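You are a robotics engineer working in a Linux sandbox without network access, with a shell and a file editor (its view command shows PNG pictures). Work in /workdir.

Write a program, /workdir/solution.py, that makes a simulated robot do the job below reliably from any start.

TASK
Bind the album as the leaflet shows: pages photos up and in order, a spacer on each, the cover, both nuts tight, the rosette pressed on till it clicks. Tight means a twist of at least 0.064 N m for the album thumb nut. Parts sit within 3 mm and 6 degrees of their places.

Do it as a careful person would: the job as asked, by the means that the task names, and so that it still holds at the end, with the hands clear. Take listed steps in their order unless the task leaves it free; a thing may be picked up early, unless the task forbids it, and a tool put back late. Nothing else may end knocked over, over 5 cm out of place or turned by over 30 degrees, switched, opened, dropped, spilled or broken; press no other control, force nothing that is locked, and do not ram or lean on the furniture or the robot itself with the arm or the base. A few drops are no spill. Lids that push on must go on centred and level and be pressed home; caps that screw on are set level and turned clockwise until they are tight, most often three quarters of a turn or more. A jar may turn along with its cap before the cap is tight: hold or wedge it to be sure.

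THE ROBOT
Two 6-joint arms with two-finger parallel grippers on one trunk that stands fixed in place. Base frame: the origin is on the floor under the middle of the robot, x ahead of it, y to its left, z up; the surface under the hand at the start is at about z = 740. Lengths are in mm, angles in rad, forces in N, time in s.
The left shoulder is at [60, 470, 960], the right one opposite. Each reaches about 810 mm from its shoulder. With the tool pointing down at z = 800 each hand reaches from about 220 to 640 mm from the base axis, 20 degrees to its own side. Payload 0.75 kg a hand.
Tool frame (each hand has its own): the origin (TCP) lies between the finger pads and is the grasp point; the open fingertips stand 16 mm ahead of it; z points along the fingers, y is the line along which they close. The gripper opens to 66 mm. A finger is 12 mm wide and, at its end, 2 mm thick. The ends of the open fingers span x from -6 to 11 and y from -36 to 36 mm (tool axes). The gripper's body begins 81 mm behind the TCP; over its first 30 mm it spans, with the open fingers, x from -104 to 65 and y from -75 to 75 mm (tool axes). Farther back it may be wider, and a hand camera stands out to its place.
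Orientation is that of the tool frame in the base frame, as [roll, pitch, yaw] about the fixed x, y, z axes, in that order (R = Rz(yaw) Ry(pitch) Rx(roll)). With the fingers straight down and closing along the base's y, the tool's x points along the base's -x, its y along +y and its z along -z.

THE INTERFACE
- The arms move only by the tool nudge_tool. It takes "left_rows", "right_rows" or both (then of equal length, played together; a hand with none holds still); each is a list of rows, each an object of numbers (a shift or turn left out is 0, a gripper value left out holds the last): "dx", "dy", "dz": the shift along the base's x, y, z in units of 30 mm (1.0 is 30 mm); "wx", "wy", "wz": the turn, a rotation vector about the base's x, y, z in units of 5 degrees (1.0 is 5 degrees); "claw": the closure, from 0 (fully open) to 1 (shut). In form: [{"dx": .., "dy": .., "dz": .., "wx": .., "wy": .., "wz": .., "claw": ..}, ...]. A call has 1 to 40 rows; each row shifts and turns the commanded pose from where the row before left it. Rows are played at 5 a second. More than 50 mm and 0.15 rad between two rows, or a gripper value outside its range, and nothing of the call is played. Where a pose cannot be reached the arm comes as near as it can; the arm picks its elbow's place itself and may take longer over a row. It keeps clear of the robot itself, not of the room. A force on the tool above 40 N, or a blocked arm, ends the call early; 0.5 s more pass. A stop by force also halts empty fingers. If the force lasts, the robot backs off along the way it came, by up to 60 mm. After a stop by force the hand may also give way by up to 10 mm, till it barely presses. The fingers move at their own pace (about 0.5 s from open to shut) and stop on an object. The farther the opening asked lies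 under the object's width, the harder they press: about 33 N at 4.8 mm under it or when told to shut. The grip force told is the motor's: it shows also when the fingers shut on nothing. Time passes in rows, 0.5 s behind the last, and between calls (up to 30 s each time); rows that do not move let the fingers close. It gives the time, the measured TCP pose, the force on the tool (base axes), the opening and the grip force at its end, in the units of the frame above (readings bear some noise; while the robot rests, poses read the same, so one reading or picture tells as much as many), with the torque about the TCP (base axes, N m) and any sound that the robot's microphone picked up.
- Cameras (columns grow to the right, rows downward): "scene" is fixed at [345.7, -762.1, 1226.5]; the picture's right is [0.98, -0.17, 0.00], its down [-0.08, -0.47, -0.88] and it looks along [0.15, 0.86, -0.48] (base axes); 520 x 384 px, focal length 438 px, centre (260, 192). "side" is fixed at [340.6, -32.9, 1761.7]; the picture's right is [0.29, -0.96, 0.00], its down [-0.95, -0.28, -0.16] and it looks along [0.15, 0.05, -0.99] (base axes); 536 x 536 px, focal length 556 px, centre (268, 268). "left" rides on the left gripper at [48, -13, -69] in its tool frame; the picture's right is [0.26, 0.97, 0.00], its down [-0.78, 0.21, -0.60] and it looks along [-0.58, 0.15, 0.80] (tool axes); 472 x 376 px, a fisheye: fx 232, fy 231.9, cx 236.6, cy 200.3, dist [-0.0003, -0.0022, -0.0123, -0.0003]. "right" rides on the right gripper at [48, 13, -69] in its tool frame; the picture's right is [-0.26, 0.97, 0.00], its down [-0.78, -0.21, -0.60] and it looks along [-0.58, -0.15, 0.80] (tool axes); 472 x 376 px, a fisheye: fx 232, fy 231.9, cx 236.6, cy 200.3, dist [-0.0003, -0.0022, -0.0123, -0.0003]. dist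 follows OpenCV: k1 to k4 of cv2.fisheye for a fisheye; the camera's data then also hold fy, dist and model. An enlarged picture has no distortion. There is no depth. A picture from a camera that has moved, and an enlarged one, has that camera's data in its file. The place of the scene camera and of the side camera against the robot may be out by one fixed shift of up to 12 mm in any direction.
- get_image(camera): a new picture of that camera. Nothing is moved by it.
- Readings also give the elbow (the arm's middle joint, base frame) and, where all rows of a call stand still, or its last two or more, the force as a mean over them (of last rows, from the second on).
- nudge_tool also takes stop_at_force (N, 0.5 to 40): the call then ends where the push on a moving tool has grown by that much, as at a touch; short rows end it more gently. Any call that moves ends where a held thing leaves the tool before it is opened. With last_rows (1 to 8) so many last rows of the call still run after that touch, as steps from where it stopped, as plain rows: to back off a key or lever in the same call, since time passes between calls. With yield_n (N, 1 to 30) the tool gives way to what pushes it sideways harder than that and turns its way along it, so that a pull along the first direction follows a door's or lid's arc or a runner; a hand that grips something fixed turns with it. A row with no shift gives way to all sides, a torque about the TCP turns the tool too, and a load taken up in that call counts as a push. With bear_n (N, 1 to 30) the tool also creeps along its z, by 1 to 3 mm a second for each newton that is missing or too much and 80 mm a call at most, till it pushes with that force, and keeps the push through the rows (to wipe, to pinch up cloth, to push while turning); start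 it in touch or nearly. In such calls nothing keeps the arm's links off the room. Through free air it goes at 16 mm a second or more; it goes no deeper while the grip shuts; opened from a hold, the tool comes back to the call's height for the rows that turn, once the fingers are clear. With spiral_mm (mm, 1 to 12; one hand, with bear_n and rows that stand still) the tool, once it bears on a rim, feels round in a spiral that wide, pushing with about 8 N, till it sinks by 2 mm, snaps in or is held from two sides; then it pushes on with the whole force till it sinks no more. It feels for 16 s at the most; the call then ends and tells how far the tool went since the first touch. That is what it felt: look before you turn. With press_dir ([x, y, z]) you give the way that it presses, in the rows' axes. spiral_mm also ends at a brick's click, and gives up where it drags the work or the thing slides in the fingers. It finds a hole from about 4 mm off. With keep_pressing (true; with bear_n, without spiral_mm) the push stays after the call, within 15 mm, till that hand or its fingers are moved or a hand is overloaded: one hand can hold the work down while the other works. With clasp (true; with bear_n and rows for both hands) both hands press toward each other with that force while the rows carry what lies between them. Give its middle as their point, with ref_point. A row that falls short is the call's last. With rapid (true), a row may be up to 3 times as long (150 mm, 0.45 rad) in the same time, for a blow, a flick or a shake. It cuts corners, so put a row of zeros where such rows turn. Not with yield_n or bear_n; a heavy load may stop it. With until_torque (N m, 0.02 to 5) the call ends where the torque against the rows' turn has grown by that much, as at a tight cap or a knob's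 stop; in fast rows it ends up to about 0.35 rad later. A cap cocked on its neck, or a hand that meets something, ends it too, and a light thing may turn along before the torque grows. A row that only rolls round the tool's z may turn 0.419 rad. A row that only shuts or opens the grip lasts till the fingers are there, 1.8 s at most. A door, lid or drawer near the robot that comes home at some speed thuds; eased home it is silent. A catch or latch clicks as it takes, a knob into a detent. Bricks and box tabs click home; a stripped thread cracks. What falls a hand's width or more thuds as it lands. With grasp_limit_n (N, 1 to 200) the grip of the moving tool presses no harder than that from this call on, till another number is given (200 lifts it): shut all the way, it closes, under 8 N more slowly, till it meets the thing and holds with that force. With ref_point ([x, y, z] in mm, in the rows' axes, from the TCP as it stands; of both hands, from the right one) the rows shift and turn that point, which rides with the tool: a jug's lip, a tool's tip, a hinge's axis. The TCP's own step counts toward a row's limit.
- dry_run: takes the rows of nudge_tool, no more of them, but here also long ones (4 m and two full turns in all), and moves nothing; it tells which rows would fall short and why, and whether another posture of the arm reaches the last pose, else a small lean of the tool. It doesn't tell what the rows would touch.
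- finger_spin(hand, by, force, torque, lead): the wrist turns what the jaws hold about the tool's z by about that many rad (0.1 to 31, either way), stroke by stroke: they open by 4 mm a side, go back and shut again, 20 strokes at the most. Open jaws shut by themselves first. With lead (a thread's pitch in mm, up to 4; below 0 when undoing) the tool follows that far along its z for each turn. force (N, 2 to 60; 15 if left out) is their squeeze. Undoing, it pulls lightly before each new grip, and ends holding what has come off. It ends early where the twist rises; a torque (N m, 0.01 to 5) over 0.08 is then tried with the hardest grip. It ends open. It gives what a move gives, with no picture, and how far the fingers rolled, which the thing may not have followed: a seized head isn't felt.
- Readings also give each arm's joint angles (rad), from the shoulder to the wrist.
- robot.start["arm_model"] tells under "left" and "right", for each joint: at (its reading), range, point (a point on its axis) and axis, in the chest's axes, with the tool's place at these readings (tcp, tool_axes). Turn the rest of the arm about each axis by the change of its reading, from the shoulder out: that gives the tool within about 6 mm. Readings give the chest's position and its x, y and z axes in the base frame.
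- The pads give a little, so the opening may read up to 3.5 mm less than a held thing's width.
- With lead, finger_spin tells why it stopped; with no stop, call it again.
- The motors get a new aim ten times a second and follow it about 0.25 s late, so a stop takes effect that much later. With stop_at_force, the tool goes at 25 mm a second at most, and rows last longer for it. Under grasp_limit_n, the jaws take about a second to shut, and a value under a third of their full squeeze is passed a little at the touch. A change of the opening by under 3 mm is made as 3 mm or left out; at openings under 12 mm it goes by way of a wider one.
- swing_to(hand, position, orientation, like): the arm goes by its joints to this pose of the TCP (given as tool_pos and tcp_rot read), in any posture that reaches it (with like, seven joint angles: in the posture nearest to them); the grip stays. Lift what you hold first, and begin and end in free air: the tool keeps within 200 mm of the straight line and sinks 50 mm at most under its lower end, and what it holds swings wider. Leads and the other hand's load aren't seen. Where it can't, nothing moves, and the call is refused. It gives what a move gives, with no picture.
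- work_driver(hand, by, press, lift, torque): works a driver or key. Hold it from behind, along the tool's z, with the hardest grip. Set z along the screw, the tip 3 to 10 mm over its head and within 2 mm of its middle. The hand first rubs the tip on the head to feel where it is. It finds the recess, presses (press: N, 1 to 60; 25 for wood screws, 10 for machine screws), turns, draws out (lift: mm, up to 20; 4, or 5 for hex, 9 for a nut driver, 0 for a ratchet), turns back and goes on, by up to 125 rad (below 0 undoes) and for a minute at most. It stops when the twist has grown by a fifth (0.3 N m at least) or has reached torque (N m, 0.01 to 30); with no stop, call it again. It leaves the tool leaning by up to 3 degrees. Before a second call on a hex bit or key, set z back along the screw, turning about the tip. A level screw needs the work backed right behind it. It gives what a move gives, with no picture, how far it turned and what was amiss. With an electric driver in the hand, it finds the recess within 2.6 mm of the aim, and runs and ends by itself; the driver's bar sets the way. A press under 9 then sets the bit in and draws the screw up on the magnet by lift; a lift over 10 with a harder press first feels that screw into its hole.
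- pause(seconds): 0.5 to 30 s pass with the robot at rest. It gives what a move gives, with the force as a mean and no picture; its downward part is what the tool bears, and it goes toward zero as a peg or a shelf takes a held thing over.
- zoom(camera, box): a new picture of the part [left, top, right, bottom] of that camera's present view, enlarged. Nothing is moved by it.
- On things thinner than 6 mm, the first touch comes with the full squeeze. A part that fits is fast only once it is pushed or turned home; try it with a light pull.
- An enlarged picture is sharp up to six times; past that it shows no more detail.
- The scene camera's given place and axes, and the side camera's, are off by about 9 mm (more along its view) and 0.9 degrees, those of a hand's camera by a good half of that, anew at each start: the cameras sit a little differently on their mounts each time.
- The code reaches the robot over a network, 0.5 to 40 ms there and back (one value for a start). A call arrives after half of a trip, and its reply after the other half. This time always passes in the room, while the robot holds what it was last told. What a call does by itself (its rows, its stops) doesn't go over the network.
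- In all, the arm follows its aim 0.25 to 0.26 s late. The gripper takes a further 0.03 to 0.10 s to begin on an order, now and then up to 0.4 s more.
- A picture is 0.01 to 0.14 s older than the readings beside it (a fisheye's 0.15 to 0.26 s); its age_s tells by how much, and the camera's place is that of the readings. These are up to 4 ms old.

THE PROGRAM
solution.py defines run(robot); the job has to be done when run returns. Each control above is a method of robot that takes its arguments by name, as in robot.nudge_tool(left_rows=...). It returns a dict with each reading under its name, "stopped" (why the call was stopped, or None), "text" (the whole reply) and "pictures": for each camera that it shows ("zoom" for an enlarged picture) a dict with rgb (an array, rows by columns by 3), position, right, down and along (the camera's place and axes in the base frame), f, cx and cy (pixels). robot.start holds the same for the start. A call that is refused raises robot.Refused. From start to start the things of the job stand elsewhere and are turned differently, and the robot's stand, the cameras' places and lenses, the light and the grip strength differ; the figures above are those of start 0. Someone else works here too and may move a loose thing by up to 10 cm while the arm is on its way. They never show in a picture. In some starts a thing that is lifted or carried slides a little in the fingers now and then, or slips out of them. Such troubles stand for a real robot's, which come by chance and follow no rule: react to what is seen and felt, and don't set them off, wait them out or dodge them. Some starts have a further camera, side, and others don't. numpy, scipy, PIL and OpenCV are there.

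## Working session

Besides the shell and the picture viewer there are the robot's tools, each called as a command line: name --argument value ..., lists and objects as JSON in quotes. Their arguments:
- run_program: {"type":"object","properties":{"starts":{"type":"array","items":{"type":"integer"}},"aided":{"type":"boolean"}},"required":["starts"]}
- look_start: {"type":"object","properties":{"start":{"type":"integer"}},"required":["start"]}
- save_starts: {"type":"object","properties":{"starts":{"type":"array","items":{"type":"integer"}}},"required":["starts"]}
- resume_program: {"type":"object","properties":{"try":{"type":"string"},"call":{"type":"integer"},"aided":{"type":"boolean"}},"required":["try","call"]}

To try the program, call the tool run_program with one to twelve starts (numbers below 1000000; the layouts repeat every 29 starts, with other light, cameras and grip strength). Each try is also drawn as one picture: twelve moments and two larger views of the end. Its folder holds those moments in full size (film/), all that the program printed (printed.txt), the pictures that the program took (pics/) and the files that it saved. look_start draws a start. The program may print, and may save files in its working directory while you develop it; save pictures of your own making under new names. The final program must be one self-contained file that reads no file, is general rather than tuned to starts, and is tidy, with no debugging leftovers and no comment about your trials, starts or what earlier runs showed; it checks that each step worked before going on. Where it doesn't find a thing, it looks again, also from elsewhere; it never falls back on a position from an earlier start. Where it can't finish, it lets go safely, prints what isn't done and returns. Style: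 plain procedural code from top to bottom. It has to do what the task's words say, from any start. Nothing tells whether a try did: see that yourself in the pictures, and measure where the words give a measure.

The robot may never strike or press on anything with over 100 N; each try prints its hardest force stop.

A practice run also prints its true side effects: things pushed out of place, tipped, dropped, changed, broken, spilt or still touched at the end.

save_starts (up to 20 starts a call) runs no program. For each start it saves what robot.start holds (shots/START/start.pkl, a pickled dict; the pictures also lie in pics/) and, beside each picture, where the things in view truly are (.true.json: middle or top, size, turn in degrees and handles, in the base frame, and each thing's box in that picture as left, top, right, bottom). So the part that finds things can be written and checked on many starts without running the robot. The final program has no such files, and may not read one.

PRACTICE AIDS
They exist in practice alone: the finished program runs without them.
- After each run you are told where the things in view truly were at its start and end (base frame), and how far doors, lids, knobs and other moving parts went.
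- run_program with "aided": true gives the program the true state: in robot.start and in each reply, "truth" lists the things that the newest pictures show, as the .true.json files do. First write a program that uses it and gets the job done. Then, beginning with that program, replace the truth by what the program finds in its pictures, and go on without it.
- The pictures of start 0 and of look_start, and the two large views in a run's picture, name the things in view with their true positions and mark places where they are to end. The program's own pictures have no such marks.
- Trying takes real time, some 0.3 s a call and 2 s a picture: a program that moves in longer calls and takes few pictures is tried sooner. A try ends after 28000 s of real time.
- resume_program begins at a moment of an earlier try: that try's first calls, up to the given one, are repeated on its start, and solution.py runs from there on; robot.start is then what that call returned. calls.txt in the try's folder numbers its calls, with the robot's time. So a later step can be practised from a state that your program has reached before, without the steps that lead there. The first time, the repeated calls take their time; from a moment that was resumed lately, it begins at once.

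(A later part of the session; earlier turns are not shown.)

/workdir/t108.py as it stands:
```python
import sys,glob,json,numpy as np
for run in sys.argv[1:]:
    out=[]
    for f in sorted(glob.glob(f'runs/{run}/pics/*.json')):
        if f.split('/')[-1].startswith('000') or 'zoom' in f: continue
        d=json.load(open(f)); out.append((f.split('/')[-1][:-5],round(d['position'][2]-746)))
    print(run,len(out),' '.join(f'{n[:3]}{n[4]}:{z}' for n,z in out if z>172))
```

```bash
cd /workdir; python3 t108.py $(ls runs | grep ^045); tail -48 runs/045_start209/calls.txt | tr '\n' ';'; ls runs/045_start209/pics | grep png | tail -12; for r in runs/0*_start6 runs/0*_start35; do echo $r; grep -A14 -m1 "plan rosette" $r/printed.txt | cut -c1-170; done; cat mont.py
```

```text
045_start208 146 007r:278 022l:279 031l:254 035l:254 042r:254 046r:254 050r:254 054r:257 058r:256 903r:187
045_start209 133 007r:278 022l:280 031l:258 035l:262 042r:256 046r:249 050r:250
045_start210 141 007r:279 022l:279 031l:258 035l:258 042r:255 046r:252 050r:255 054r:252 058r:256 064l:261 071r:252
045_start211 131 007r:278 022l:279 031l:257 035l:258 042r:250 046r:252 050r:257
045_start212 133 007r:278 022l:278 031l:261 035l:261 042r:255 046r:251 050r:252 054r:253
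045_start213 138 007r:278 022l:279 031l:254 035l:258 042r:253 046r:249
045_start214 129 007r:279 022l:280 031l:252 035l:251 042r:257 046r:255 049r:256
688 1814.1 s get_image;689 1818.0 s nudge_tool;690 1821.6 s nudge_tool;691 1825.3 s nudge_tool;692 1829.1 s nudge_tool;693 1829.1 s get_image;694 1833.3 s nudge_tool;695 1836.9 s nudge_tool;696 1840.7 s nudge_tool;697 1844.0 s nudge_tool;698 1844.0 s get_image;699 1848.0 s nudge_tool;700 1851.5 s nudge_tool;701 1855.3 s nudge_tool;702 1858.8 s nudge_tool;703 1858.9 s get_image;704 1862.8 s nudge_tool;705 1866.3 s nudge_tool;706 1870.1 s nudge_tool;707 1873.6 s nudge_tool;708 1873.7 s get_image;709 1877.6 s nudge_tool;710 1881.2 s nudge_tool;711 1884.9 s nudge_tool;712 1888.5 s nudge_tool;713 1888.5 s get_image;714 1892.4 s nudge_tool;715 1896.0 s nudge_tool;716 1899.7 s nudge_tool;717 1903.3 s nudge_tool;718 1903.3 s get_image;719 1912.1 s nudge_tool;720 1912.9 s swing_to;721 1919.2 s nudge_tool;722 1920.0 s swing_to;723 1920.0 s get_image;724 1921.4 s nudge_tool;725 1923.8 s nudge_tool;726 1925.9 s nudge_tool;727 1928.9 s nudge_tool;728 1930.6 s nudge_tool;729 1937.8 s nudge_tool;730 1938.6 s swing_to;731 1938.6 s get_image;732 1948.7 s nudge_tool;733 1956.0 s nudge_tool;734 1956.8 s swing_to;735 1957.7 s nudge_tool;735_left.png
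740_left.png
745_left.png
751_left.png
756_left.png
761_left.png
766_left.png
771_left.png
776_left.png
782_left.png
787_right.png
795_right.png
runs/015_start6
runs/032_start6
runs/033_start6
  plan rosette inf right (0, 0, 0) 0.0 None
Stopped: the rosette is out of reach
Not done: rosette
calls 663 real 4357 03:34 04:47 
..........................................................................................................................................................................
runs/036_start6
runs/037_start6
runs/034_start35
import pickle,sys,numpy as np
from PIL import Image,ImageDraw
def mont(ims,cols,name,labels=None):
    w=max(i.shape[1] for i in ims);h=max(i.shape[0] for i in ims)
    rows=(len(ims)+cols-1)//cols
    M=Image.new('RGB',(w*cols,h*rows))
    for k,i in enumerate(ims):
        M.paste(Image.fromarray(np.ascontiguousarray(i).astype(np.uint8)),((k%cols)*w,(k//cols)*h))
        if labels: ImageDraw.Draw(M).text(((k%cols)*w+3,(k//cols)*h+3),str(labels[k]),fill=(255,255,0))
    M.save(name)
if __name__=='__main__':
    D=[pickle.load(open(f'shots/{s}/start.pkl','rb')) for s in range(31)]
    for a in (0,12):
        mont([d['pictures']['scene']['rgb'] for d in D[a:a+12]],3,f'v/scene{a}.png',list(range(a,a+12)))
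```

```bash
cd /workdir && md5sum solution.py final_v44.py && wc -l solution.py a_core.py b_see.py c_plan.py d_work.py && ls runs | tail -20 && ls runs/045_start209 && tail -30 runs/045_start209/printed.txt
```

```text
129ca3670a72ddd08095eaffd501b4a8  solution.py
129ca3670a72ddd08095eaffd501b4a8  final_v44.py
  1909 solution.py
   619 a_core.py
   257 b_see.py
   271 c_plan.py
   794 d_work.py
  3850 total
041_start28
041_start3
041_start46
041_start55
042_start3
043_start28
044_start201
044_start202
044_start203
044_start204
044_start205
044_start206
044_start207
045_start208
045_start209
045_start210
045_start211
045_start212
045_start213
045_start214
calls.txt
film
film.png
pics
printed.txt
solution.py
Stopped: the rosette is out of reach
Not done: rosette
```

```bash
cd /workdir && cat d_work.py
```

```text
# ------------------------------------------------------------ looking round

def park(arm):
    if not arm.parked:
        travel(arm, base_pose(arm) @ leaning([320, arm.side * 290, BOARD_HEIGHT + 110], 0, 5), 100, opening=66)
        arm.parked = True


def call_up(arm):
    """Gives one arm the whole board."""
    for other in world.arms.values():
        if other is not arm:
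            park(other)
    arm.parked = False


def look_from(arm, poses, height=SAFE):
    """A view with open fingers from the first of some poses that the arm takes with ease."""
    call_up(arm)
    travel(arm, min(poses, key=lambda pose: max(strain(arm, pose), 3)), height, opening=66)
    return look(arm)


def look_after_work(arm):
    """A look after work that may have shifted the board; the other arm and the things on the table are told."""
    doubt, before = np.diag(np.r_[2, 2, 0, 0, 0, 0.003, np.zeros(9)] ** 2), base_pose(arm)
    arm.spread = arm.spread + doubt
    view = look(arm)
    drift = base_pose(arm) @ inv(before)
    for other in world.arms.values():
        if other is not arm:
            other.calib = np.r_[gap(np.eye(4), drift @ base_pose(other)), other.calib[6:]]
            other.spread = other.spread + doubt / 8
    for thing in world.things:
        if thing.pose is not None and thing.pose[2, 3] == TABLE:
            thing.pose = flat(*apply(drift, thing.pose[:3, 3])[:2], TABLE, heading(thing.pose))
    return view


def settled(view, kind, pose):
    """A fitted pose, moved along the line of sight onto what the thing lies on, and level unless clearly not."""
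    place, ray = pose[:3, 3], apply(pose, kind.thick * UP) - inv(view.board)[:3, 3]
    if kind.round:
        on_album = floor_under(place + ray * (world.stack - place[2]) / ray[2], 15 if place[2] > 20 else -1) > 0
        for _ in range(2):
            askew = -1 < (abs(place[:2]) - BOARD_HALF).max() < kind.half[0] + 1
            floor = world.stack if on_album else ASKEW if askew else ground_under(place)
            place = place + ray * (floor - place[2]) / ray[2]
        return flat(*place[:2], floor, heading(pose))
    if pose[2, 2] > np.cos(0.07):
        return flat(*place[:2], place[2] if place[2] > floor_under(place) + 2 else floor_under(place), heading(pose))
    corner = lowest_corner(kind, pose)
    lift = min(ground_under(corner) - corner[2], floor_under(corner) - corner[2], key=abs)
    return frame(pose[:3, :3], place + ray * lift / ray[2]) if -3 < lift < 8 else pose


def planes_for(view, kind, anywhere):
    """Where a thing may lie: (plane, reach, count of finds). Anywhere includes on others and against the posts."""
    below = inv(view.board)[:2, 3]
    if not anywhere:
        return [(flat(*below, 0 if kind.round or kind.holes_y is None else 5), 330, 8)]
    planes, slopes = [(flat(*below, height), 330, 8) for height in (5, 18, 32)], np.arange(0.1, 0.7, 0.15)
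    if world.album is not None and not kind.round:
        for y, z, rolls in ((POST_Y, POST_TOP, np.arange(-1.1, 1.1, 0.08)), (-28, world.stack, slopes),
                            (28, world.stack, -slopes)):
            planes += [(world.album @ frame(rot([roll, 0, 0]), [0, y, z]), 60, 1) for roll in rolls]
    return planes


def is_known(view, kind, pose, anywhere):
    """Whether a find is only a thing, or part of a thing, whose place is known."""
    eye = inv(view.board)[:3, 3]
    ray = apply(pose, kind.thick * UP) - eye
    for thing in world.things:
        if thing.pose is not None:
            aside = np.linalg.norm(np.cross(apply(thing.pose, thing.kind.thick * UP) - eye, ray)) / np.linalg.norm(ray)
            alike = thing.kind.round if kind.round else thing.kind is kind and not thing.bound
            inside = (abs(apply(inv(thing.pose), pose[:3, 3])[:2]) < thing.kind.half + 3).all()
            if alike and aside < (13 if kind.round else 9) or inside and not anywhere:
                return True
    return False


def misses_at(thing, pose):
    """How often a thing could not be taken at a place."""
    return sum(np.linalg.norm(place[:2] - pose[:2, 3]) < 8 for place in thing.misses)


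def guesses_for(view, name, anywhere):
    """Poses, on the board or near it, at which a view may show a thing."""
    kind = KINDS[name]
    guesses = [pose for plane, reach, count in planes_for(view, kind, anywhere)
               for score, pose in search(view, kind, plane, reach)[:count] if score > (0.33 if anywhere else 0.4)]
    guesses += specks(view, inv(view.board)[:3, 3], 170) if name == 'nut' else []
    return [pose for pose in guesses if (abs(pose[:2, 3] + (50, 0)) < BOARD_HALF + 130).all()]


def believed(view, thing, pose, quality, anywhere):
    """Where a thing lies if a fit shows it; None if the fit is poor, or shows something else."""
    kind = KINDS[thing.name]
    lying = settled(view, kind, pose)
    if is_known(view, kind, pose, anywhere) or kind.round and misses_at(thing, lying) > 3:
        return None
    if quality > (0.93 if kind.round else 0.86) and is_sound(view, kind, pose, quality):
        return lying
    may_have_fallen = anywhere and thing.name == 'nut' and world.in_hand is not None
    fallen = find_fallen_nut(view, lying[:3, 3]) if may_have_fallen else None
    return None if fallen is None or is_known(view, kind, fallen, anywhere) else flat(*fallen[:3, 3])


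def take_stock(view, anywhere=False):
    """Looks for all things whose place is not known. The round ones come last, as photos can look like them."""
    for name, kind in KINDS.items():
        unplaced = [thing for thing in world.things if thing.pose is None]
        missing = [thing for thing in unplaced if thing.name == name]
        if not missing or kind.round and not all(thing.kind.round for thing in unplaced):
            continue
        lift, tilt = (5, 0.07) if anywhere else (3, 0.03)
        for pose, quality in refine(view, kind, guesses_for(view, name, anywhere), lift, tilt):
            lying = believed(view, missing[0], pose, quality, anywhere) if missing else None
            if lying is not None:
                missing.pop(0).pose = lying
                print('  found', name, anywhere, round(quality, 2), pose[:3, 3].round(1), lying[:3, 3].round(1), np.degrees([heading(pose), np.arccos(min(pose[2, 2], 1))]).round(), truth_of(name))


def survey():
    """Looks from one place after another till every thing has been seen."""
    rounds = ((0, 0, 160, False), (-30, 90, 150, False), (30, -60, 130, True), (0, 40, 110, True))
    for dx, dy, height, anywhere in rounds:
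        for x, y, lean in ((380, 260, 40), (540, 240, 33), (380, -50, 40), (380, -290, 40), (540, -280, 33),
                           (280, -120, 25), (300, -340, 20), (300, 120, 25), (500, -60, 33)):
            if all(thing.pose is not None for thing in world.things):
                return
            arm = world.arms['left' if y > 0 else 'right']
            poses = [base_pose(arm) @ leaning([x + dx, y + dy, BOARD_HEIGHT + height], yaw, lean - less)
                     for yaw in (0, -0.3, -0.6) for less in (0, 10, 20)]
            take_stock(look_from(arm, poses, height), anywhere)
    if any(thing.pose is None for thing in world.things):
        raise Trouble('not found: ' + ', '.join(thing.name for thing in world.things if thing.pose is None))


def look_for(arm, thing):
    """Looks from above for a thing that has fallen or been moved near where the hand is."""
    print('  LOOK FOR', thing.name, tip_pose(arm)[:3, 3].round())
    thing.kind, thing.pose, arm.held = KINDS[thing.name], None, None
    grip(arm, arm.opening + 14)
    place, yaw = tip_pose(arm)[:2, 3], heading(tip_pose(arm))
    for height in (90, 140):
        if thing.pose is None:
            view = look_from(arm, [leaning(np.r_[place, height], yaw + turn, lean)
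                                   for lean in (33, 42) for turn in (0, 0.4, -0.4)], height)
            take_stock(view)
            take_stock(view, anywhere=True)


def sight(view, thing):
    """Finds a thing in a close view. False if it is no longer about where it was."""
    kind, planes = KINDS[thing.name], [raised(thing.pose, lift) for lift in (0, 5, -5)]
    if thing.pose[2, 2] < np.cos(0.05):
        planes += [thing.pose @ frame(rot([roll, 0, 0]), 0) for roll in (0.1, -0.1)]
    guesses = [thing.pose] + [pose for plane in planes for _, pose in search(view, kind, plane, 20, False)[:2]]
    guesses += [thing.pose @ flat(*step) for step in circle(0, 0, 0, 5, 6)[0] if kind.round]
    guesses += specks(view, thing.pose[:3, 3], 36) if thing.name == 'nut' else []
    fits = refine(view, kind, guesses, 3, 0.04)
    pose, quality = next((fit for fit in fits if is_sound(view, kind, *fit)), (None, 0))
    print('  sight', thing.name, round(quality, 2), round(fits[0][1], 2), (gap(thing.pose, fits[0][0] if pose is None else pose) * K).round(1))
    fallen = find_fallen_nut(view, thing.pose[:3, 3]) if thing.name == 'nut' and quality < 0.9 else None
    if fallen is not None:
        thing.kind, thing.pose = FALLEN_NUT, fallen
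    elif pose is not None:
        thing.kind, thing.pose = kind, settled(view, kind, pose)
    return fallen is not None or pose is not None


def has_moved(before, pose):
    return np.linalg.norm(gap(before, pose) * (1, 1, 0.5, 40, 40, 40)) > 7


# ------------------------------------------------------ taking and leaving

def holding(arm, kind):
    return abs(arm.opening - 2 * kind.half[1] + 1) < 4


def pick(arm, thing, hold):
    """Takes a thing if it still lies about as last seen. After a miss it looks from elsewhere and digs deeper."""
    kind, before, misses = thing.kind, thing.pose, misses_at(thing, thing.pose)
    over = grasp_pose(kind, before, hold, 24 + 10 * (misses % 3))
    over = raised(over, max(shortfall(apply(over, hand_points(66)), obstacles(thing), 6) + 5, 0))
    if not sight(look_from(arm, [over]), thing):
        thing.misses.append(before[:3, 3])
        look_for(arm, thing)
        return False
    if thing.kind is not kind or has_moved(before, thing.pose):
        return False
    goal = grasp_pose(kind, thing.pose, hold)
    grip(arm, opening_for(kind))
    glide(arm, grasp_pose(kind, thing.pose, hold, 8))
    for _ in range(3):
        glide(arm, raised(goal, -min(misses, 1)), 3, free=False)
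        miss = gap(tip_pose(arm), goal)
        if miss[2] > -1.3 and np.linalg.norm(miss[:2]) < 2.5:
            break
    if miss[2] > -4 and np.linalg.norm(miss[:2]) < 4.5:
        grip(arm, 0, kind.squeeze)
    print('  pick', thing.name, (miss * K).round(1), (gap(tip_pose(arm), goal) * K).round(1), arm.opening)
    thing.misses.append(thing.pose[:3, 3])
    if thing.name == 'spacer' and 1 < arm.opening < 5:
        thing.pose = flat(*thing.pose[:2, 3], floor_under(thing.pose[:3, 3]), heading(thing.pose)) @ ON_EDGE
    if not holding(arm, kind):
        grip(arm, opening_for(kind))
        return False
    x, _, z = apply(inv(thing.pose @ flat(0, 0, 0, hold.turn)), tip_pose(arm)[:3, 3])
    arm.held = arm.taken = inv(flat(0, 0, 0, hold.turn) @ leaning([x, 0, z], 0, hold.lean))
    arm.hold, world.in_hand = hold, thing
    return True


def measure_hold(arm, thing, trusting=False):
    """Looks how the thing sits in the fingers, where it may have pivoted or slid.

    False if it is gone or, unless the last measure is to be trusted, if it cannot be made out."""
    kind = thing.kind
    if not holding(arm, kind):
        return False
    view = world.view = look(arm)
    if kind.round:
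        pose, quality = refine(view, kind, [view.tip @ arm.held], 0.3, 0.015)[0]
    else:
        guesses = [view.tip @ frame(rot([0, pivot, 0]), 0) @ arm.held @ flat(0, 0, -slide)
                   for pivot in np.linspace(-0.24, 0.24, 7) for slide in (0, 3, 6)]
        pose, quality = refine(view, kind, guesses, 1, (0.015, 0.03))[0]
    print('  hold', round(quality, 2), (gap(np.eye(4), inv(view.tip @ arm.held) @ pose) * K).round(1), arm.opening)
    if quality < (0.35 if kind.round else 0.74):
        return trusting
    arm.held = inv(view.tip) @ pose
    return True


def let_go(arm, thing, pose, floor):
    """Lowers the held thing till it is just above a pose, or the fingers just above a floor, and opens them."""
    goal = pose @ inv(arm.held)
    goal = raised(goal, max(floor - lowest_finger(goal), 0) + 1)
    if goal[2, 3] < tip_pose(arm)[2, 3] - 1:
        glide(arm, goal, free=False)
    print('  release', (gap(pose, tip_pose(arm) @ arm.held) * K).round(1))
    grip(arm, min(2 * thing.kind.half[1] + 8, 66))
    arm.held, thing.pose = None, pose


def put_down(arm, thing, spot):
    """Leaves the held thing at a spot; if it has slipped out, looks where it lies."""
    arm.held = arm.taken
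    if holding(arm, thing.kind):
        travel(arm, raised(spot @ inv(arm.held), 14))
    if holding(arm, thing.kind):
        let_go(arm, thing, spot, floor_under(spot[:3, 3]))
        thing.misses = thing.misses[:-1]
    else:
        look_for(arm, thing)


def put_back(arm, thing):
    """Leaves the held thing where it came from or, if that was a poor place, at a free spot."""
    spot = thing.pose
    if spot[2, 2] < 1 or floor_under(spot[:3, 3], 35) > 0:
        turns = [flat(0, 0, 0, yaw) for yaw in np.arange(0, 2 * np.pi, np.pi / 6 if thing.kind.round else np.pi)]
        spot = easiest_spot(arm, thing, arm.hold, turns)[1]
    put_down(arm, thing, spot)


def holes_at_posts(kind, pose):
    """For both holes of a flat part: the height, and the distance from the nearest post."""
    holes = apply(inv(world.album) @ pose, [[side * POST_X, kind.holes_y, 0] for side in (1, -1)])
    return np.array([holes[:, 2], np.hypot(abs(holes[:, 0]) - POST_X, holes[:, 1] - POST_Y)])


def lay_flat(thing):
    """Takes a part that leans steeply by its faces, and lets it keel over on a free spot. False if there is no way."""
    cost, arm, grasp, spot = plan_pinch(thing)
    print('  PINCH', round(cost, 1), arm.name, spot[:3, 3].round())
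    if cost > 30:
        return False
    before = thing.pose @ grasp @ flat(0, 0, -32)
    call_up(arm)
    travel(arm, before, 80, opening=24)
    look(arm)
    glide(arm, thing.pose @ grasp, 4, free=False)
    grip(arm, 0, 15)
    print('  pinched', arm.opening, (gap(thing.pose @ grasp, tip_pose(arm)) * K).round(1), truth_of(thing.name))
    arm.held, world.in_hand = inv(tip_pose(arm)) @ thing.pose, thing
    travel(arm, spot @ inv(arm.held))
    grip(arm, 30)
    arm.held = None
    glide(arm, tip_pose(arm) @ flat(0, 0, -45), 6, free=False)
    look_for(arm, thing)
    return True


def shove(thing, limit):
    """Shoves a thing by an edge to where it is easier to take. False if that costs too much or it hangs on a post."""
    if thing.kind.holes_y is not None and (holes_at_posts(thing.kind, thing.pose).T < (POST_TOP - 2, 3.5)).all(1).any():
        return False
    cost, *stroke = plan_shove(thing)
    if cost > min(limit, 60):
        print('  NO SHOVE', cost)
        return False
    (edge, arm, opening, start, end), before = stroke, thing.pose
< truncated lines 311-476 >
...ace in ([-30, 3, 64], [-45, -8, 74], [-18, 12, 84]):
        view = look_from(arm, [world.album @ leaning(place, yaw, 33) for yaw in (-0.2, -0.4, 0)])
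        follow_album(view)
        pose = find_layer(view, thing.kind)
        thing.pose = thing.pose if pose is None else pose
        if thing.pose is not None:
            return
    look_for(arm, thing)


def stack_up(thing):
    """Threads one flat part onto the posts and sees to it that it lies flat on the stack."""
    kind, rubs = thing.kind, 0
    for _ in range(12):
        survey()
        height, miss = at_posts(kind, thing.pose)
        if miss < 3.5 and height < world.stack + 2.8:
            thing.bound, thing.pose = True, layer_pose(kind, world.stack)
            world.stack += kind.thick
            return
        if miss < 3.5 and rubs < 3 and abs(thing.pose[2, 1]) < 0.45:
            rubs += 1
            rub_down(thing)
        else:
            seat, rubs = layer_pose(kind, world.stack + 4), 0
            arm = fetch(thing, lambda arm, hold: best_turn(arm, kind, seat, hold)[0])
            turn = inv(seat) @ best_turn(arm, kind, seat, arm.hold)[1]
            if thread(arm, thing, turn):
                work_down(arm, thing, turn)
            else:
                put_back(arm, thing)
        inspect_album(thing)
    raise Trouble('the %s could not be threaded' % thing.name)


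# ----------------------------------------------------------------- the nuts

def twist_in(arm, reply):
    """The twist against a clockwise turn, from the torque on the wrist's last joint."""
    axis = forward(arm, arm.q)[:3, 2]
    return np.array(reply[arm.name + '_torque']) @ axis / axis[2]


def turn_on(arm, job, sink, **options):
    """Shuts the fingers on the nut and carries them clockwise round its post, bearing down by sink mm.

    The twist wavers with the knurls, so the last strokes end at different angles. A hand that has risen on the way
    may have lifted the album, and sets it back."""
    start, low = tip_pose(arm), any(height < world.stack + 1 for _, height in job.heights[-2:])
    tip = raised(start @ flat(0, apply(inv(start), job.post)[1], 0), -sink)
    turn = heading(start) - job.yaws[-1] - low * (len(job.twists) % 3) * np.radians(10)
    path = [joints_for(arm, turned_about(job.post, -max(turn, 0.05) * share / 8, tip)) for share in range(1, 9)]
    aims = [arm.aim] + [aim + job.bias for aim in aims_for(arm, spaced(arm, [arm.q] + path, 30, 0.1))[0]]
    reply = play(arm, aims, [0] * len(aims), **options)
    turn = max(heading(start) - heading(tip_pose(arm)), 0)
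    end = turned_about(job.post, -turn, start)
    print('  turn', np.degrees(turn).round(), (gap(end, tip_pose(arm)) * K).round(1), arm.opening, reply[arm.name + '_grasp_force'], round(twist_in(arm, reply), 2), reply['clock'], nut_truth(reply))
    if holding(arm, KINDS['nut']):
        job.turns += turn / (2 * np.pi)
        job.twists.append((job.turns, twist_in(arm, reply)))
    if tip_pose(arm)[2, 3] > end[2, 3] + 2.5:
        glide(arm, raised(end, -1), 3, free=False)
        print('  SET BACK', (gap(end, tip_pose(arm)) * K).round(1), nut_truth(REC[-1][2]))
    return arm.sure and holding(arm, KINDS['nut'])


def go_back(arm, job):
    """Opens the fingers and takes them back round the nut. What they miss is made up for the next time."""
    if not arm.sure:
        grip(arm, 30)
        swing(arm, arm.q - hang(arm, arm.q)[0])
    back = [yaw for yaw in job.yaws[:0:-1] if yaw > heading(tip_pose(arm))] + [job.yaws[0]]
    path = np.array([joints_for(arm, round_grasp(job.post, yaw, job.lean)) for yaw in back])
    follow(arm, spaced(arm, [arm.q, *path + job.bias], 30, 0.14), opening=30)
    job.bias = np.clip(job.bias + 0.4 * (path[-1] - arm.q) * arm.sure, -0.02, 0.02)


def start_nut(arm, thing, job):
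    """Sets the held nut on its post and gives it its first turn. False if it did not get there.

    Once it has touched the post it is only slid into line, as lifting it could lift the album."""
    travel(arm, flat(*job.post, job.yaws[0]) @ flat(-28, 0, 18) @ inv(arm.held))
    if not measure_hold(arm, thing):
        return False
    post, score = find_brass(world.view, job.post)
    print('  post', round(score, 2), (post - job.post).round(1), np.degrees(job.yaws[[0, -1]]).round(), job.lean)
    job.post = post if score > 0.65 else job.post
    adjust_yaws(arm, job)
    goal = flat(*job.post, job.yaws[0])
    glide(arm, raised(goal, 24) @ inv(arm.held), 10)
    if lower_onto(arm, thing, goal, 4) is None:
        return False
    for _ in range(3):
        if np.linalg.norm(gap(goal, tip_pose(arm) @ arm.held)[:2]) > 1.6:
            glide(arm, raised(goal, -3) @ inv(arm.held), 3, free=False)
            print('  slid', (gap(goal, tip_pose(arm) @ arm.held) * K).round(1), nut_truth(REC[-1][2]))
    turn_on(arm, job, 3 + max(gap(goal, tip_pose(arm) @ arm.held)[2], 0))
    arm.held = None
    return True


def adjust_yaws(arm, job):
    """Fits the strokes to where the post now is for the arm."""
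    cost, job.yaws = stroke_yaws(arm, job.post, job.lean, np.degrees(job.yaws[0]) + 9, 63)
    if cost == np.inf:
        raise Trouble('a post has got out of reach')


def find_nut(arm, job):
    """Looks at the nut between the open fingers, for its place and height. False if it is not on its post.

    The board gives way a little to each grip, so the hand works slightly toward where the post first was."""
    guesses = [flat(*job.post[:2] + step, world.stack + 2) for step in ((0, 0), (3, 0), (-3, 0), (0, 3), (0, -3))]
    pose, quality = refine(look_after_work(arm), KINDS['nut'], guesses, 30, 0.003)[0]
    strayed = apply(base_pose(arm), job.origin) - pose[:3, 3]
    print('  nut', round(quality, 2), (pose[:2, 3] - job.post[:2]).round(1), pose[2, 3].round(1), 'strayed', strayed[:2].round(1), np.degrees(job.yaws[[0, -1]]).round(), (job.bias * 1000).round(), nut_truth(REC[-1][2]))
    if quality < 0.7 or abs(pose[2, 3] - LEDGE - 4) > 8:
        return False
    job.post = np.r_[pose[:2, 3] + np.clip(0.08 * strayed[:2], -1, 1), POST_TOP]
    job.heights.append((job.turns, pose[2, 3]))
    adjust_yaws(arm, job)
    return True


def is_tight(job):
    """Whether a nut has stopped sinking, and two of these hold: it is on the cover, it has met the twist
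    asked for, it has had more turns than its thread. The fingers slip round it well above that twist."""
    if job.turns < 4:
        return False
    (at, height), (when, twist) = np.transpose(job.heights), np.transpose(job.twists)
    late = at > job.turns - 1.7
    sinking = -stats.theilslopes(height[late], at[late])[0] if len(set(at[late])) > 4 else PITCH
    rise = twist[when > job.turns - 0.8].mean() - np.median(twist[when < 3.5])
    print('  tight?', round(job.turns, 2), round(sinking, 2), round(np.median(height[-3:]), 1), round(rise, 3))
    return sinking < PITCH / 3 and sum([np.median(height[-3:]) < world.stack + 2, rise > TIGHT, job.turns > 9]) > 1


def run_down(arm, job):
    """Turns a nut that sits on its post, stroke by stroke, till it is tight. False if it is no longer seen there."""
    turned, failures = False, 0
    while job.turns < 13 and len(job.twists) < 240 and failures < 30:
        go_back(arm, job)
        if not turned or job.turns > job.heights[-1][0] + (0.7 if job.turns < 4 else 0.2):
            if not find_nut(arm, job):
                return False
            if is_tight(job):
                return True
        miss = gap(round_grasp(job.post, heading(tip_pose(arm)), job.lean), tip_pose(arm))[:3]
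        print('   back', miss.round(1), end='')
        turned = arm.sure and np.linalg.norm(miss * (1, 1, 0.7)) < 2.6 and turn_on(arm, job, 2, grasp_limit_n=200)
        failures += not turned
    raise Trouble('a nut does not get tight')


def screw_on(thing, side):
    """Screws a nut down tight on the far or the near post."""
    arm = job = None
    for _ in range(10):
        survey()
        if job and np.linalg.norm(thing.pose[:2, 3] - job.post[:2]) < (25 if job.turns > 1 else 9):
            job.post = np.r_[thing.pose[:2, 3], POST_TOP]
            call_up(arm)
            travel(arm, raised(round_grasp(job.post, job.yaws[-1], job.lean), 8), opening=40)
        elif job and job.turns > 2:
            raise Trouble('the album is no longer in its place')
        else:
            post = post_place(side)
            arm = fetch(thing, lambda arm, hold: 2 * stroke_yaws(arm, post, hold.lean)[0])
            job = SimpleNamespace(post=post, origin=apply(inv(base_pose(arm)), post), lean=arm.hold.lean, turns=0,
                                  yaws=stroke_yaws(arm, post, arm.hold.lean)[1], heights=[], twists=[], bias=0)
            if not start_nut(arm, thing, job):
                put_back(arm, thing)
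                continue
        if run_down(arm, job):
            thing.bound, thing.pose = True, flat(*job.post[:2], world.stack)
            return
        look_for(arm, thing)
    raise Trouble('a nut could not be screwed on')


# -------------------------------------------------------------- the rosette

def set_on_stud(arm, thing, seat):
    """Leaves the held rosette on the stud. Returns its pose there, or None if it is not on it."""
    travel(arm, seat @ flat(-32, 0, 22) @ inv(arm.held))
    if not measure_hold(arm, thing):
        return None
    stud, score = find_brass(world.view, seat[:3, 3] + 5 * UP)
    print('  stud', round(score, 2), (stud - seat[:3, 3]).round(1))
    if score > 0.65:
        seat = flat(*stud[:2], seat[2, 3], heading(seat))
    glide(arm, raised(seat, 22) @ inv(arm.held), 10)
    for _ in range(4):
        reached = lower_onto(arm, thing, raised(seat, 6), 6)
        if reached is None:
            return None
        if world.snapped or reached[2, 3] < seat[2, 3] + 3 and np.linalg.norm(gap(seat, reached)[:2]) < 2.5:
            grip(arm, 40)
            arm.held = None
            glide(arm, raised(tip_pose(arm), 24), 4, free=False)
            return seat
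        glide(arm, raised(tip_pose(arm), 16))
    return None


def press(arm, seat, lean):
    """Puts two fingertips on the rosette, beside its pearl, and bears down harder and harder till it snaps."""
    tip = seat @ leaning([5, 0, 10 + 4.9 * np.sin(np.radians(lean))], 0, lean)
    grip(arm, 13)
    if arm.opening > 20:
        return grip(arm, 40)
    bias = come_down(arm, raised(tip, 7))
    come_down(arm, raised(tip, 7), bias, 8)
    rest, height = arm.aim, tip_pose(arm)[2, 3]
    print('  touch', (gap(tip, tip_pose(arm)) * K).round(1))
    levers = np.array([height - tip_pose(arm, arm.q + 1e-3 * e)[2, 3] for e in np.eye(6)])
    for force in (8, 13, 18, 22, 26, 29, 32, 35):
        if world.snapped:
            break
        reply = play(arm, [rest + levers * force / STIFFNESS] * 3, [None] * 3)
        print('  press', force, reply[arm.name + '_force'], (gap(tip, tip_pose(arm)) * K).round(1), nut_truth(reply))
        if reply['stopped'] or reply[arm.name + '_force'][2] > 29:
            break
    play(arm, [rest] * 2, [None] * 2)
    glide(arm, raised(tip, 22), 8, free=False)


def press_on(thing):
    """Sets the rosette on the cover's stud and presses it home."""
    kind, seat, presses = thing.kind, None, 0
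    for _ in range(10):
        survey()
        miss = np.inf if seat is None else np.linalg.norm(gap(seat, thing.pose)[:2])
        if world.snapped and miss < 7:
            thing.bound = True
            return
        if miss < 3 and presses < 3:
            call_up(arm)
            travel(arm, grasp_pose(kind, seat, arm.hold, 24), 50)
        else:
            stud, presses = world.album @ flat(0, STUD_Y, world.stack), 0
            arm = fetch(thing, lambda arm, hold: best_turn(arm, kind, stud, hold)[0])
            seat, world.snapped = best_turn(arm, kind, stud, arm.hold)[1], False
            placed = set_on_stud(arm, thing, seat)
            if placed is None:
                put_back(arm, thing)
                continue
            seat = thing.pose = placed
        if not world.snapped:
            presses += 1
            press(arm, seat, arm.hold.lean)
        if not sight(look_from(arm, [grasp_pose(kind, seat, arm.hold, 24)], 50), thing):
            look_for(arm, thing)
    raise Trouble('the rosette could not be pressed on')


# ------------------------------------------------------------------ the job

def prepare():
    """Calibrates both arms, finds all parts and takes a close look at the back cover."""
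    set_up(world.arms['right'])
    park(world.arms['right'])
    set_up(world.arms['left'])
    survey()
    spacers = [thing for thing in world.things if thing.name == 'spacer']
    for thing, pose in zip(spacers, sorted((thing.pose for thing in spacers), key=lambda pose: abs(pose[1, 3]))):
        thing.pose = pose
    back, arm = world.things[0], world.arms['left']
    for thing in world.things[1:12]:
        x, y = (52, 24) if thing.name == 'spacer' else (30, 20)
        world.fixtures += [(thing.pose @ flat(side * x, 0, 0), (2, y), 7) for side in (1, -1)]
    for _ in range(4):
        survey()
        back.pose = flat(*back.pose[:2, 3], 0, np.arctan(np.tan(heading(back.pose))))
        if sight(look_from(arm, [back.pose @ leaning([-10, 10, 60], -0.4, 36)]), back):
            world.album = back.pose = flat(*back.pose[:2, 3], 0, heading(back.pose))
            world.fixtures += [(world.album @ flat(a * x, b * y, 0), half, 8) for a in (1, -1) for b in (1, -1)
                               for x, y, half in ((56, 34, (14.5, 4.5)), (66, 26, (4.5, 12.5)))]
            back.bound = True
            return
        look_for(arm, back)
    raise Trouble('the back cover could not be made out')


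def assemble():
    *layers, far_nut, near_nut, rosette = world.things[1:]
    for thing in layers:
        stack_up(thing)
    screw_on(far_nut, 1)
    screw_on(near_nut, -1)
    press_on(rosette)


def withdraw():
    """Puts back what a hand still holds, and takes both hands away."""
    for arm in world.arms.values():
        if arm.held is not None:
            put_back(arm, world.in_hand)
        if arm.seen_at is not None:
            grip(arm, max(arm.opening, 40))
            park(arm)


def run(robot):
    world.robot = robot
    world.arms = {name: make_arm(robot.start, name) for name in ('right', 'left')}
    names = ['back cover'] + [name for colour in PAGE_ORDER for name in (colour + ' page', 'spacer')]
    world.things = [SimpleNamespace(name=name, kind=KINDS[name], pose=None, bound=False, misses=[], shoves=[])
                    for name in names + ['front cover', 'nut', 'nut', 'rosette']]
    note(robot.start)
    try:
        prepare()
        assemble()
    except (Trouble, ValueError, robot.Refused) as trouble:
        print('Stopped:', trouble)
        print('  ', traceback.format_exc()[-900:])
    withdraw()
    left = [thing.name for thing in world.things[1:] if not thing.bound]
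    print('Not done: ' + ', '.join(left) if left else 'The album is bound.')
```

```bash
cd /workdir && sed -n 305,480p d_work.py
```

```text
        return False
    cost, *stroke = plan_shove(thing)
    if cost > min(limit, 60):
        print('  NO SHOVE', cost)
        return False
    (edge, arm, opening, start, end), before = stroke, thing.pose
    print('  SHOVE', round(cost, 1), arm.name, opening, start[:3, 3].round(1), end[:3, 3].round(1), np.degrees(heading(start)).round())
    if sight(look_from(arm, [raised(start, max(SAFE - start[2, 3], 0))]), thing) and has_moved(before, thing.pose):
        return True
    thing.shoves.append(edge)
    grip(arm, opening, 10)
    glide(arm, raised(start, 6), 8)
    glide(arm, start, 3, free=False)
    print('  at start', (gap(start, tip_pose(arm)) * K).round(1))
    glide(arm, end, 4, free=False)
    print('  at end', (gap(end, tip_pose(arm)) * K).round(1))
    glide(arm, shifted(tip_pose(arm), np.r_[gap(end, start)[:3] * 0.2 + 4 * UP, 0, 0, 0]), 4, free=False)
    travel(arm, raised(tip_pose(arm), SAFE), opening=66)
    look_after_work(arm)
    look_for(arm, thing)
    return True


def fetch(thing, cost_at_goal):
    """Gets a thing into the hand that is to fit it, and returns that arm.

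    Where need be, the thing is first laid flat, shoved free, set on its foot or handed over."""
    tipped = [flat(0, 0, 10, yaw) @ frame(rot([0, 0.7, 0]), 0) @ flat(0, 0, -9) for yaw in np.arange(12) * np.pi / 6]
    for _ in range(16):
        survey()
        kind, misses = thing.kind, misses_at(thing, thing.pose)
        if abs(thing.pose[2, 1]) > (0.6 if kind.half[1] > 20 else 0.8) and lay_flat(thing):
            continue
        fallen, askew = kind is FALLEN_NUT, kind.round and thing.pose[2, 3] == ASKEW
        cost, arm, hold, thing.pose, spot = plan(
            thing, (lambda arm, hold: easiest_spot(arm, thing, hold, tipped)[0]) if fallen else cost_at_goal, askew)
        trouble = hindrance(arm, kind, thing.pose, hold, obstacles(thing)) if cost < np.inf else cost
        trouble += 8 * max(misses - 1, 0)
        if trouble > 7 and shove(thing, trouble + 5):
            continue
        if cost == np.inf:
            raise Trouble('the %s is out of reach' % thing.name)
        if not pick(arm, thing, hold):
            continue
        if spot is None and not fallen:
            return arm
        put_down(arm, thing, easiest_spot(arm, thing, hold, tipped)[1] if spot is None else spot)
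        if spot is None and thing.kind is FALLEN_NUT:
            look_for(arm, thing)
    raise Trouble('the %s could not be picked up' % thing.name)


def lower_onto(arm, thing, goal, depth):
    """Rehearses the way down to just over a pose of the held thing, then goes depth mm past that pose.

    Returns where the thing has got to, or None if it is not held properly. A nut takes hold of its thread
    at a touch, so a round thing that has come close is not lifted again."""
    bias, close = 0, False
    for height, weight in ((14, 1), (11, 0.5)) if thing.kind.round else ((6, 1),):
        bias += weight * (come_down(arm, raised(goal, height) @ inv(arm.held), bias) - bias)
        print('  above', (gap(goal, tip_pose(arm) @ arm.held) * K).round(1))
        close = thing.kind.round and (tip_pose(arm) @ arm.held)[2, 3] < goal[2, 3] + 2.5
        if close:
            break
    if not measure_hold(arm, thing, trusting=thing.kind.round):
        return None
    if close:
        glide(arm, raised(goal, -depth) @ inv(arm.held), 3, free=False)
    else:
        come_down(arm, raised(goal, 6) @ inv(arm.held), bias, 6 + depth, sway=not thing.kind.round)
    print('  in', (gap(goal, tip_pose(arm) @ arm.held) * K).round(1))
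    return tip_pose(arm) @ arm.held if measure_hold(arm, thing, trusting=thing.kind.round) else None


# ---------------------------------------------------------------- the stack

def layer_pose(kind, height):
    """Where a flat part belongs when its underside is at this height."""
    return world.album @ flat(0, POST_Y - kind.holes_y, height)


def post_place(side):
    return apply(world.album, [side * POST_X, POST_Y, POST_TOP])


def at_posts(kind, pose):
    """Of a flat part's two holes: the greater height, and the greater distance from the nearest post."""
    return holes_at_posts(kind, pose).max(1)


def thread(arm, thing, turn):
    """Brings the held part's holes over the posts and lowers it onto their tips. True once it is on both."""
    kind = thing.kind
    travel(arm, layer_pose(kind, POST_TOP + 16) @ turn @ inv(arm.held))
    for dx, dy in ((0, 0), (0, 0), (0, 0), (0, 0.9), (0, -0.9)):
        goal = flat(dx, dy, 0) @ layer_pose(kind, POST_TOP) @ turn
        if not measure_hold(arm, thing) or strain(arm, goal @ inv(arm.held)) > 20:
            return False
        reached = lower_onto(arm, thing, goal, 5)
        if reached is None:
            return False
        height, miss = at_posts(kind, reached)
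        if height < POST_TOP - 1.8 and miss < 5:
            return True
        glide(arm, raised(tip_pose(arm), 16))
    return False


def work_down(arm, thing, turn):
    """Works a threaded part past the ledges under the posts' threads, and leaves it on the stack."""
    kind, level = thing.kind, LEDGE + 2.5
    for _ in range(3):
        wriggle(arm, layer_pose(kind, max(LEDGE - 4.5, world.stack - 1)) @ turn @ inv(arm.held))
        if not measure_hold(arm, thing):
            break
        print('  down', np.round(at_posts(kind, tip_pose(arm) @ arm.held), 1), (gap(layer_pose(kind, 0) @ turn, tip_pose(arm) @ arm.held) * K).round(1))
        if at_posts(kind, tip_pose(arm) @ arm.held)[0] < LEDGE - 0.9:
            level = max(world.stack, 7)
            break
        glide(arm, layer_pose(kind, level) @ turn @ inv(arm.held), 3, free=False)
    let_go(arm, thing, layer_pose(kind, level) @ turn, level)
    thing.pose = None


def rub_down(thing):
    """Wriggles shut fingertips down between the posts, to free a part that has caught."""
    top = world.stack + thing.kind.thick
    poses = [leaning(apply(world.album, [5, POST_Y, top]), yaw, lean)
             for lean in (25, 31, 36) for yaw in np.radians(np.arange(-60, 61, 10))]
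    _, arm, pose = cheapest((strain(arm, pose) + arm.parked + abs(heading(pose)), arm, pose)
                            for arm in world.arms.values() for pose in poses)
    pose = raised(pose, top - lowest_finger(pose))
    call_up(arm)
    travel(arm, raised(pose, POST_TOP + 14 - top), opening=0)
    glide(arm, raised(pose, POST_TOP - world.stack))
    wriggle(arm, raised(pose, -2), 0.6)
    print('  RUB', (gap(pose, tip_pose(arm)) * K).round(1))
    glide(arm, raised(pose, POST_TOP + 14 - top), 10)
    thing.pose = None


def follow_album(view):
    """Takes the album's place from the tips of its posts, where both show."""
    (far, first), (near, second) = (find_brass(view, post_place(side)) for side in (1, -1))
    print('  posts', round(first, 2), round(second, 2), apply(inv(world.album), [far, near])[:, :2].round(1).tolist())
    if min(first, second) > 0.65 and np.linalg.norm(far - near - post_place(1) + post_place(-1)) < 2.2:
        seen = flat(*(far + near)[:2] / 2, 0, np.arctan2(*(far - near)[1::-1])) @ flat(0, -POST_Y, 0)
        step = gap(world.album, seen)
        world.album = shifted(world.album, step if np.linalg.norm(step[:2]) > 1.5 else step / 2)


def find_layer(view, kind):
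    """The pose of a flat part at the posts, be it on the stack or caught on their ledges or tips; None if not there."""
    guesses = [layer_pose(kind, world.stack)]
    for high in (LEDGE, POST_TOP):
        guesses += [layer_pose(kind, high - drop / 2) @ frame(rot([0, side * drop / 2 / POST_X, 0]), 0)
                    for drop in np.arange(0, 0.85 * (high - world.stack), 6) for side in (1, -1)]
    if kind.holes_y:
        slope = np.arcsin((POST_TOP - world.stack) / (kind.holes_y + kind.half[1]))
        on_tips = world.album @ frame(rot([slope, 0, 0]), [0, POST_Y, POST_TOP])
        guesses += [on_tips @ flat(0, y - kind.holes_y, 0) for y in (-3, 0, 3)]
    fits = refine(view, kind, guesses, 1, (0.01, 0.02), slide=1)
    pose = next((fit[0] for fit in fits if is_sound(view, kind, *fit)), None)
    if pose is not None: print('  seated', round(max(q for p, q in fits if p is pose), 2), np.round(at_posts(kind, pose) - np.r_[world.stack, 0], 1), (gap(guesses[0], pose) * K).round(1))
    if pose is None: print('  NOT SEEN', [(round(q, 2), np.round(at_posts(kind, p), 1)) for p, q in fits[:2]])
    return pose if pose is not None and at_posts(kind, pose)[1] < 2.5 else None


def inspect_album(thing):
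    """Looks down on the album, for its place and for a flat part that may be on it."""
    arm = world.arms['left']
    for place in ([-30, 3, 64], [-45, -8, 74], [-18, 12, 84]):
        view = look_from(arm, [world.album @ leaning(place, yaw, 33) for yaw in (-0.2, -0.4, 0)])
        follow_album(view)
        pose = find_layer(view, thing.kind)
        thing.pose = thing.pose if pose is None else pose
```

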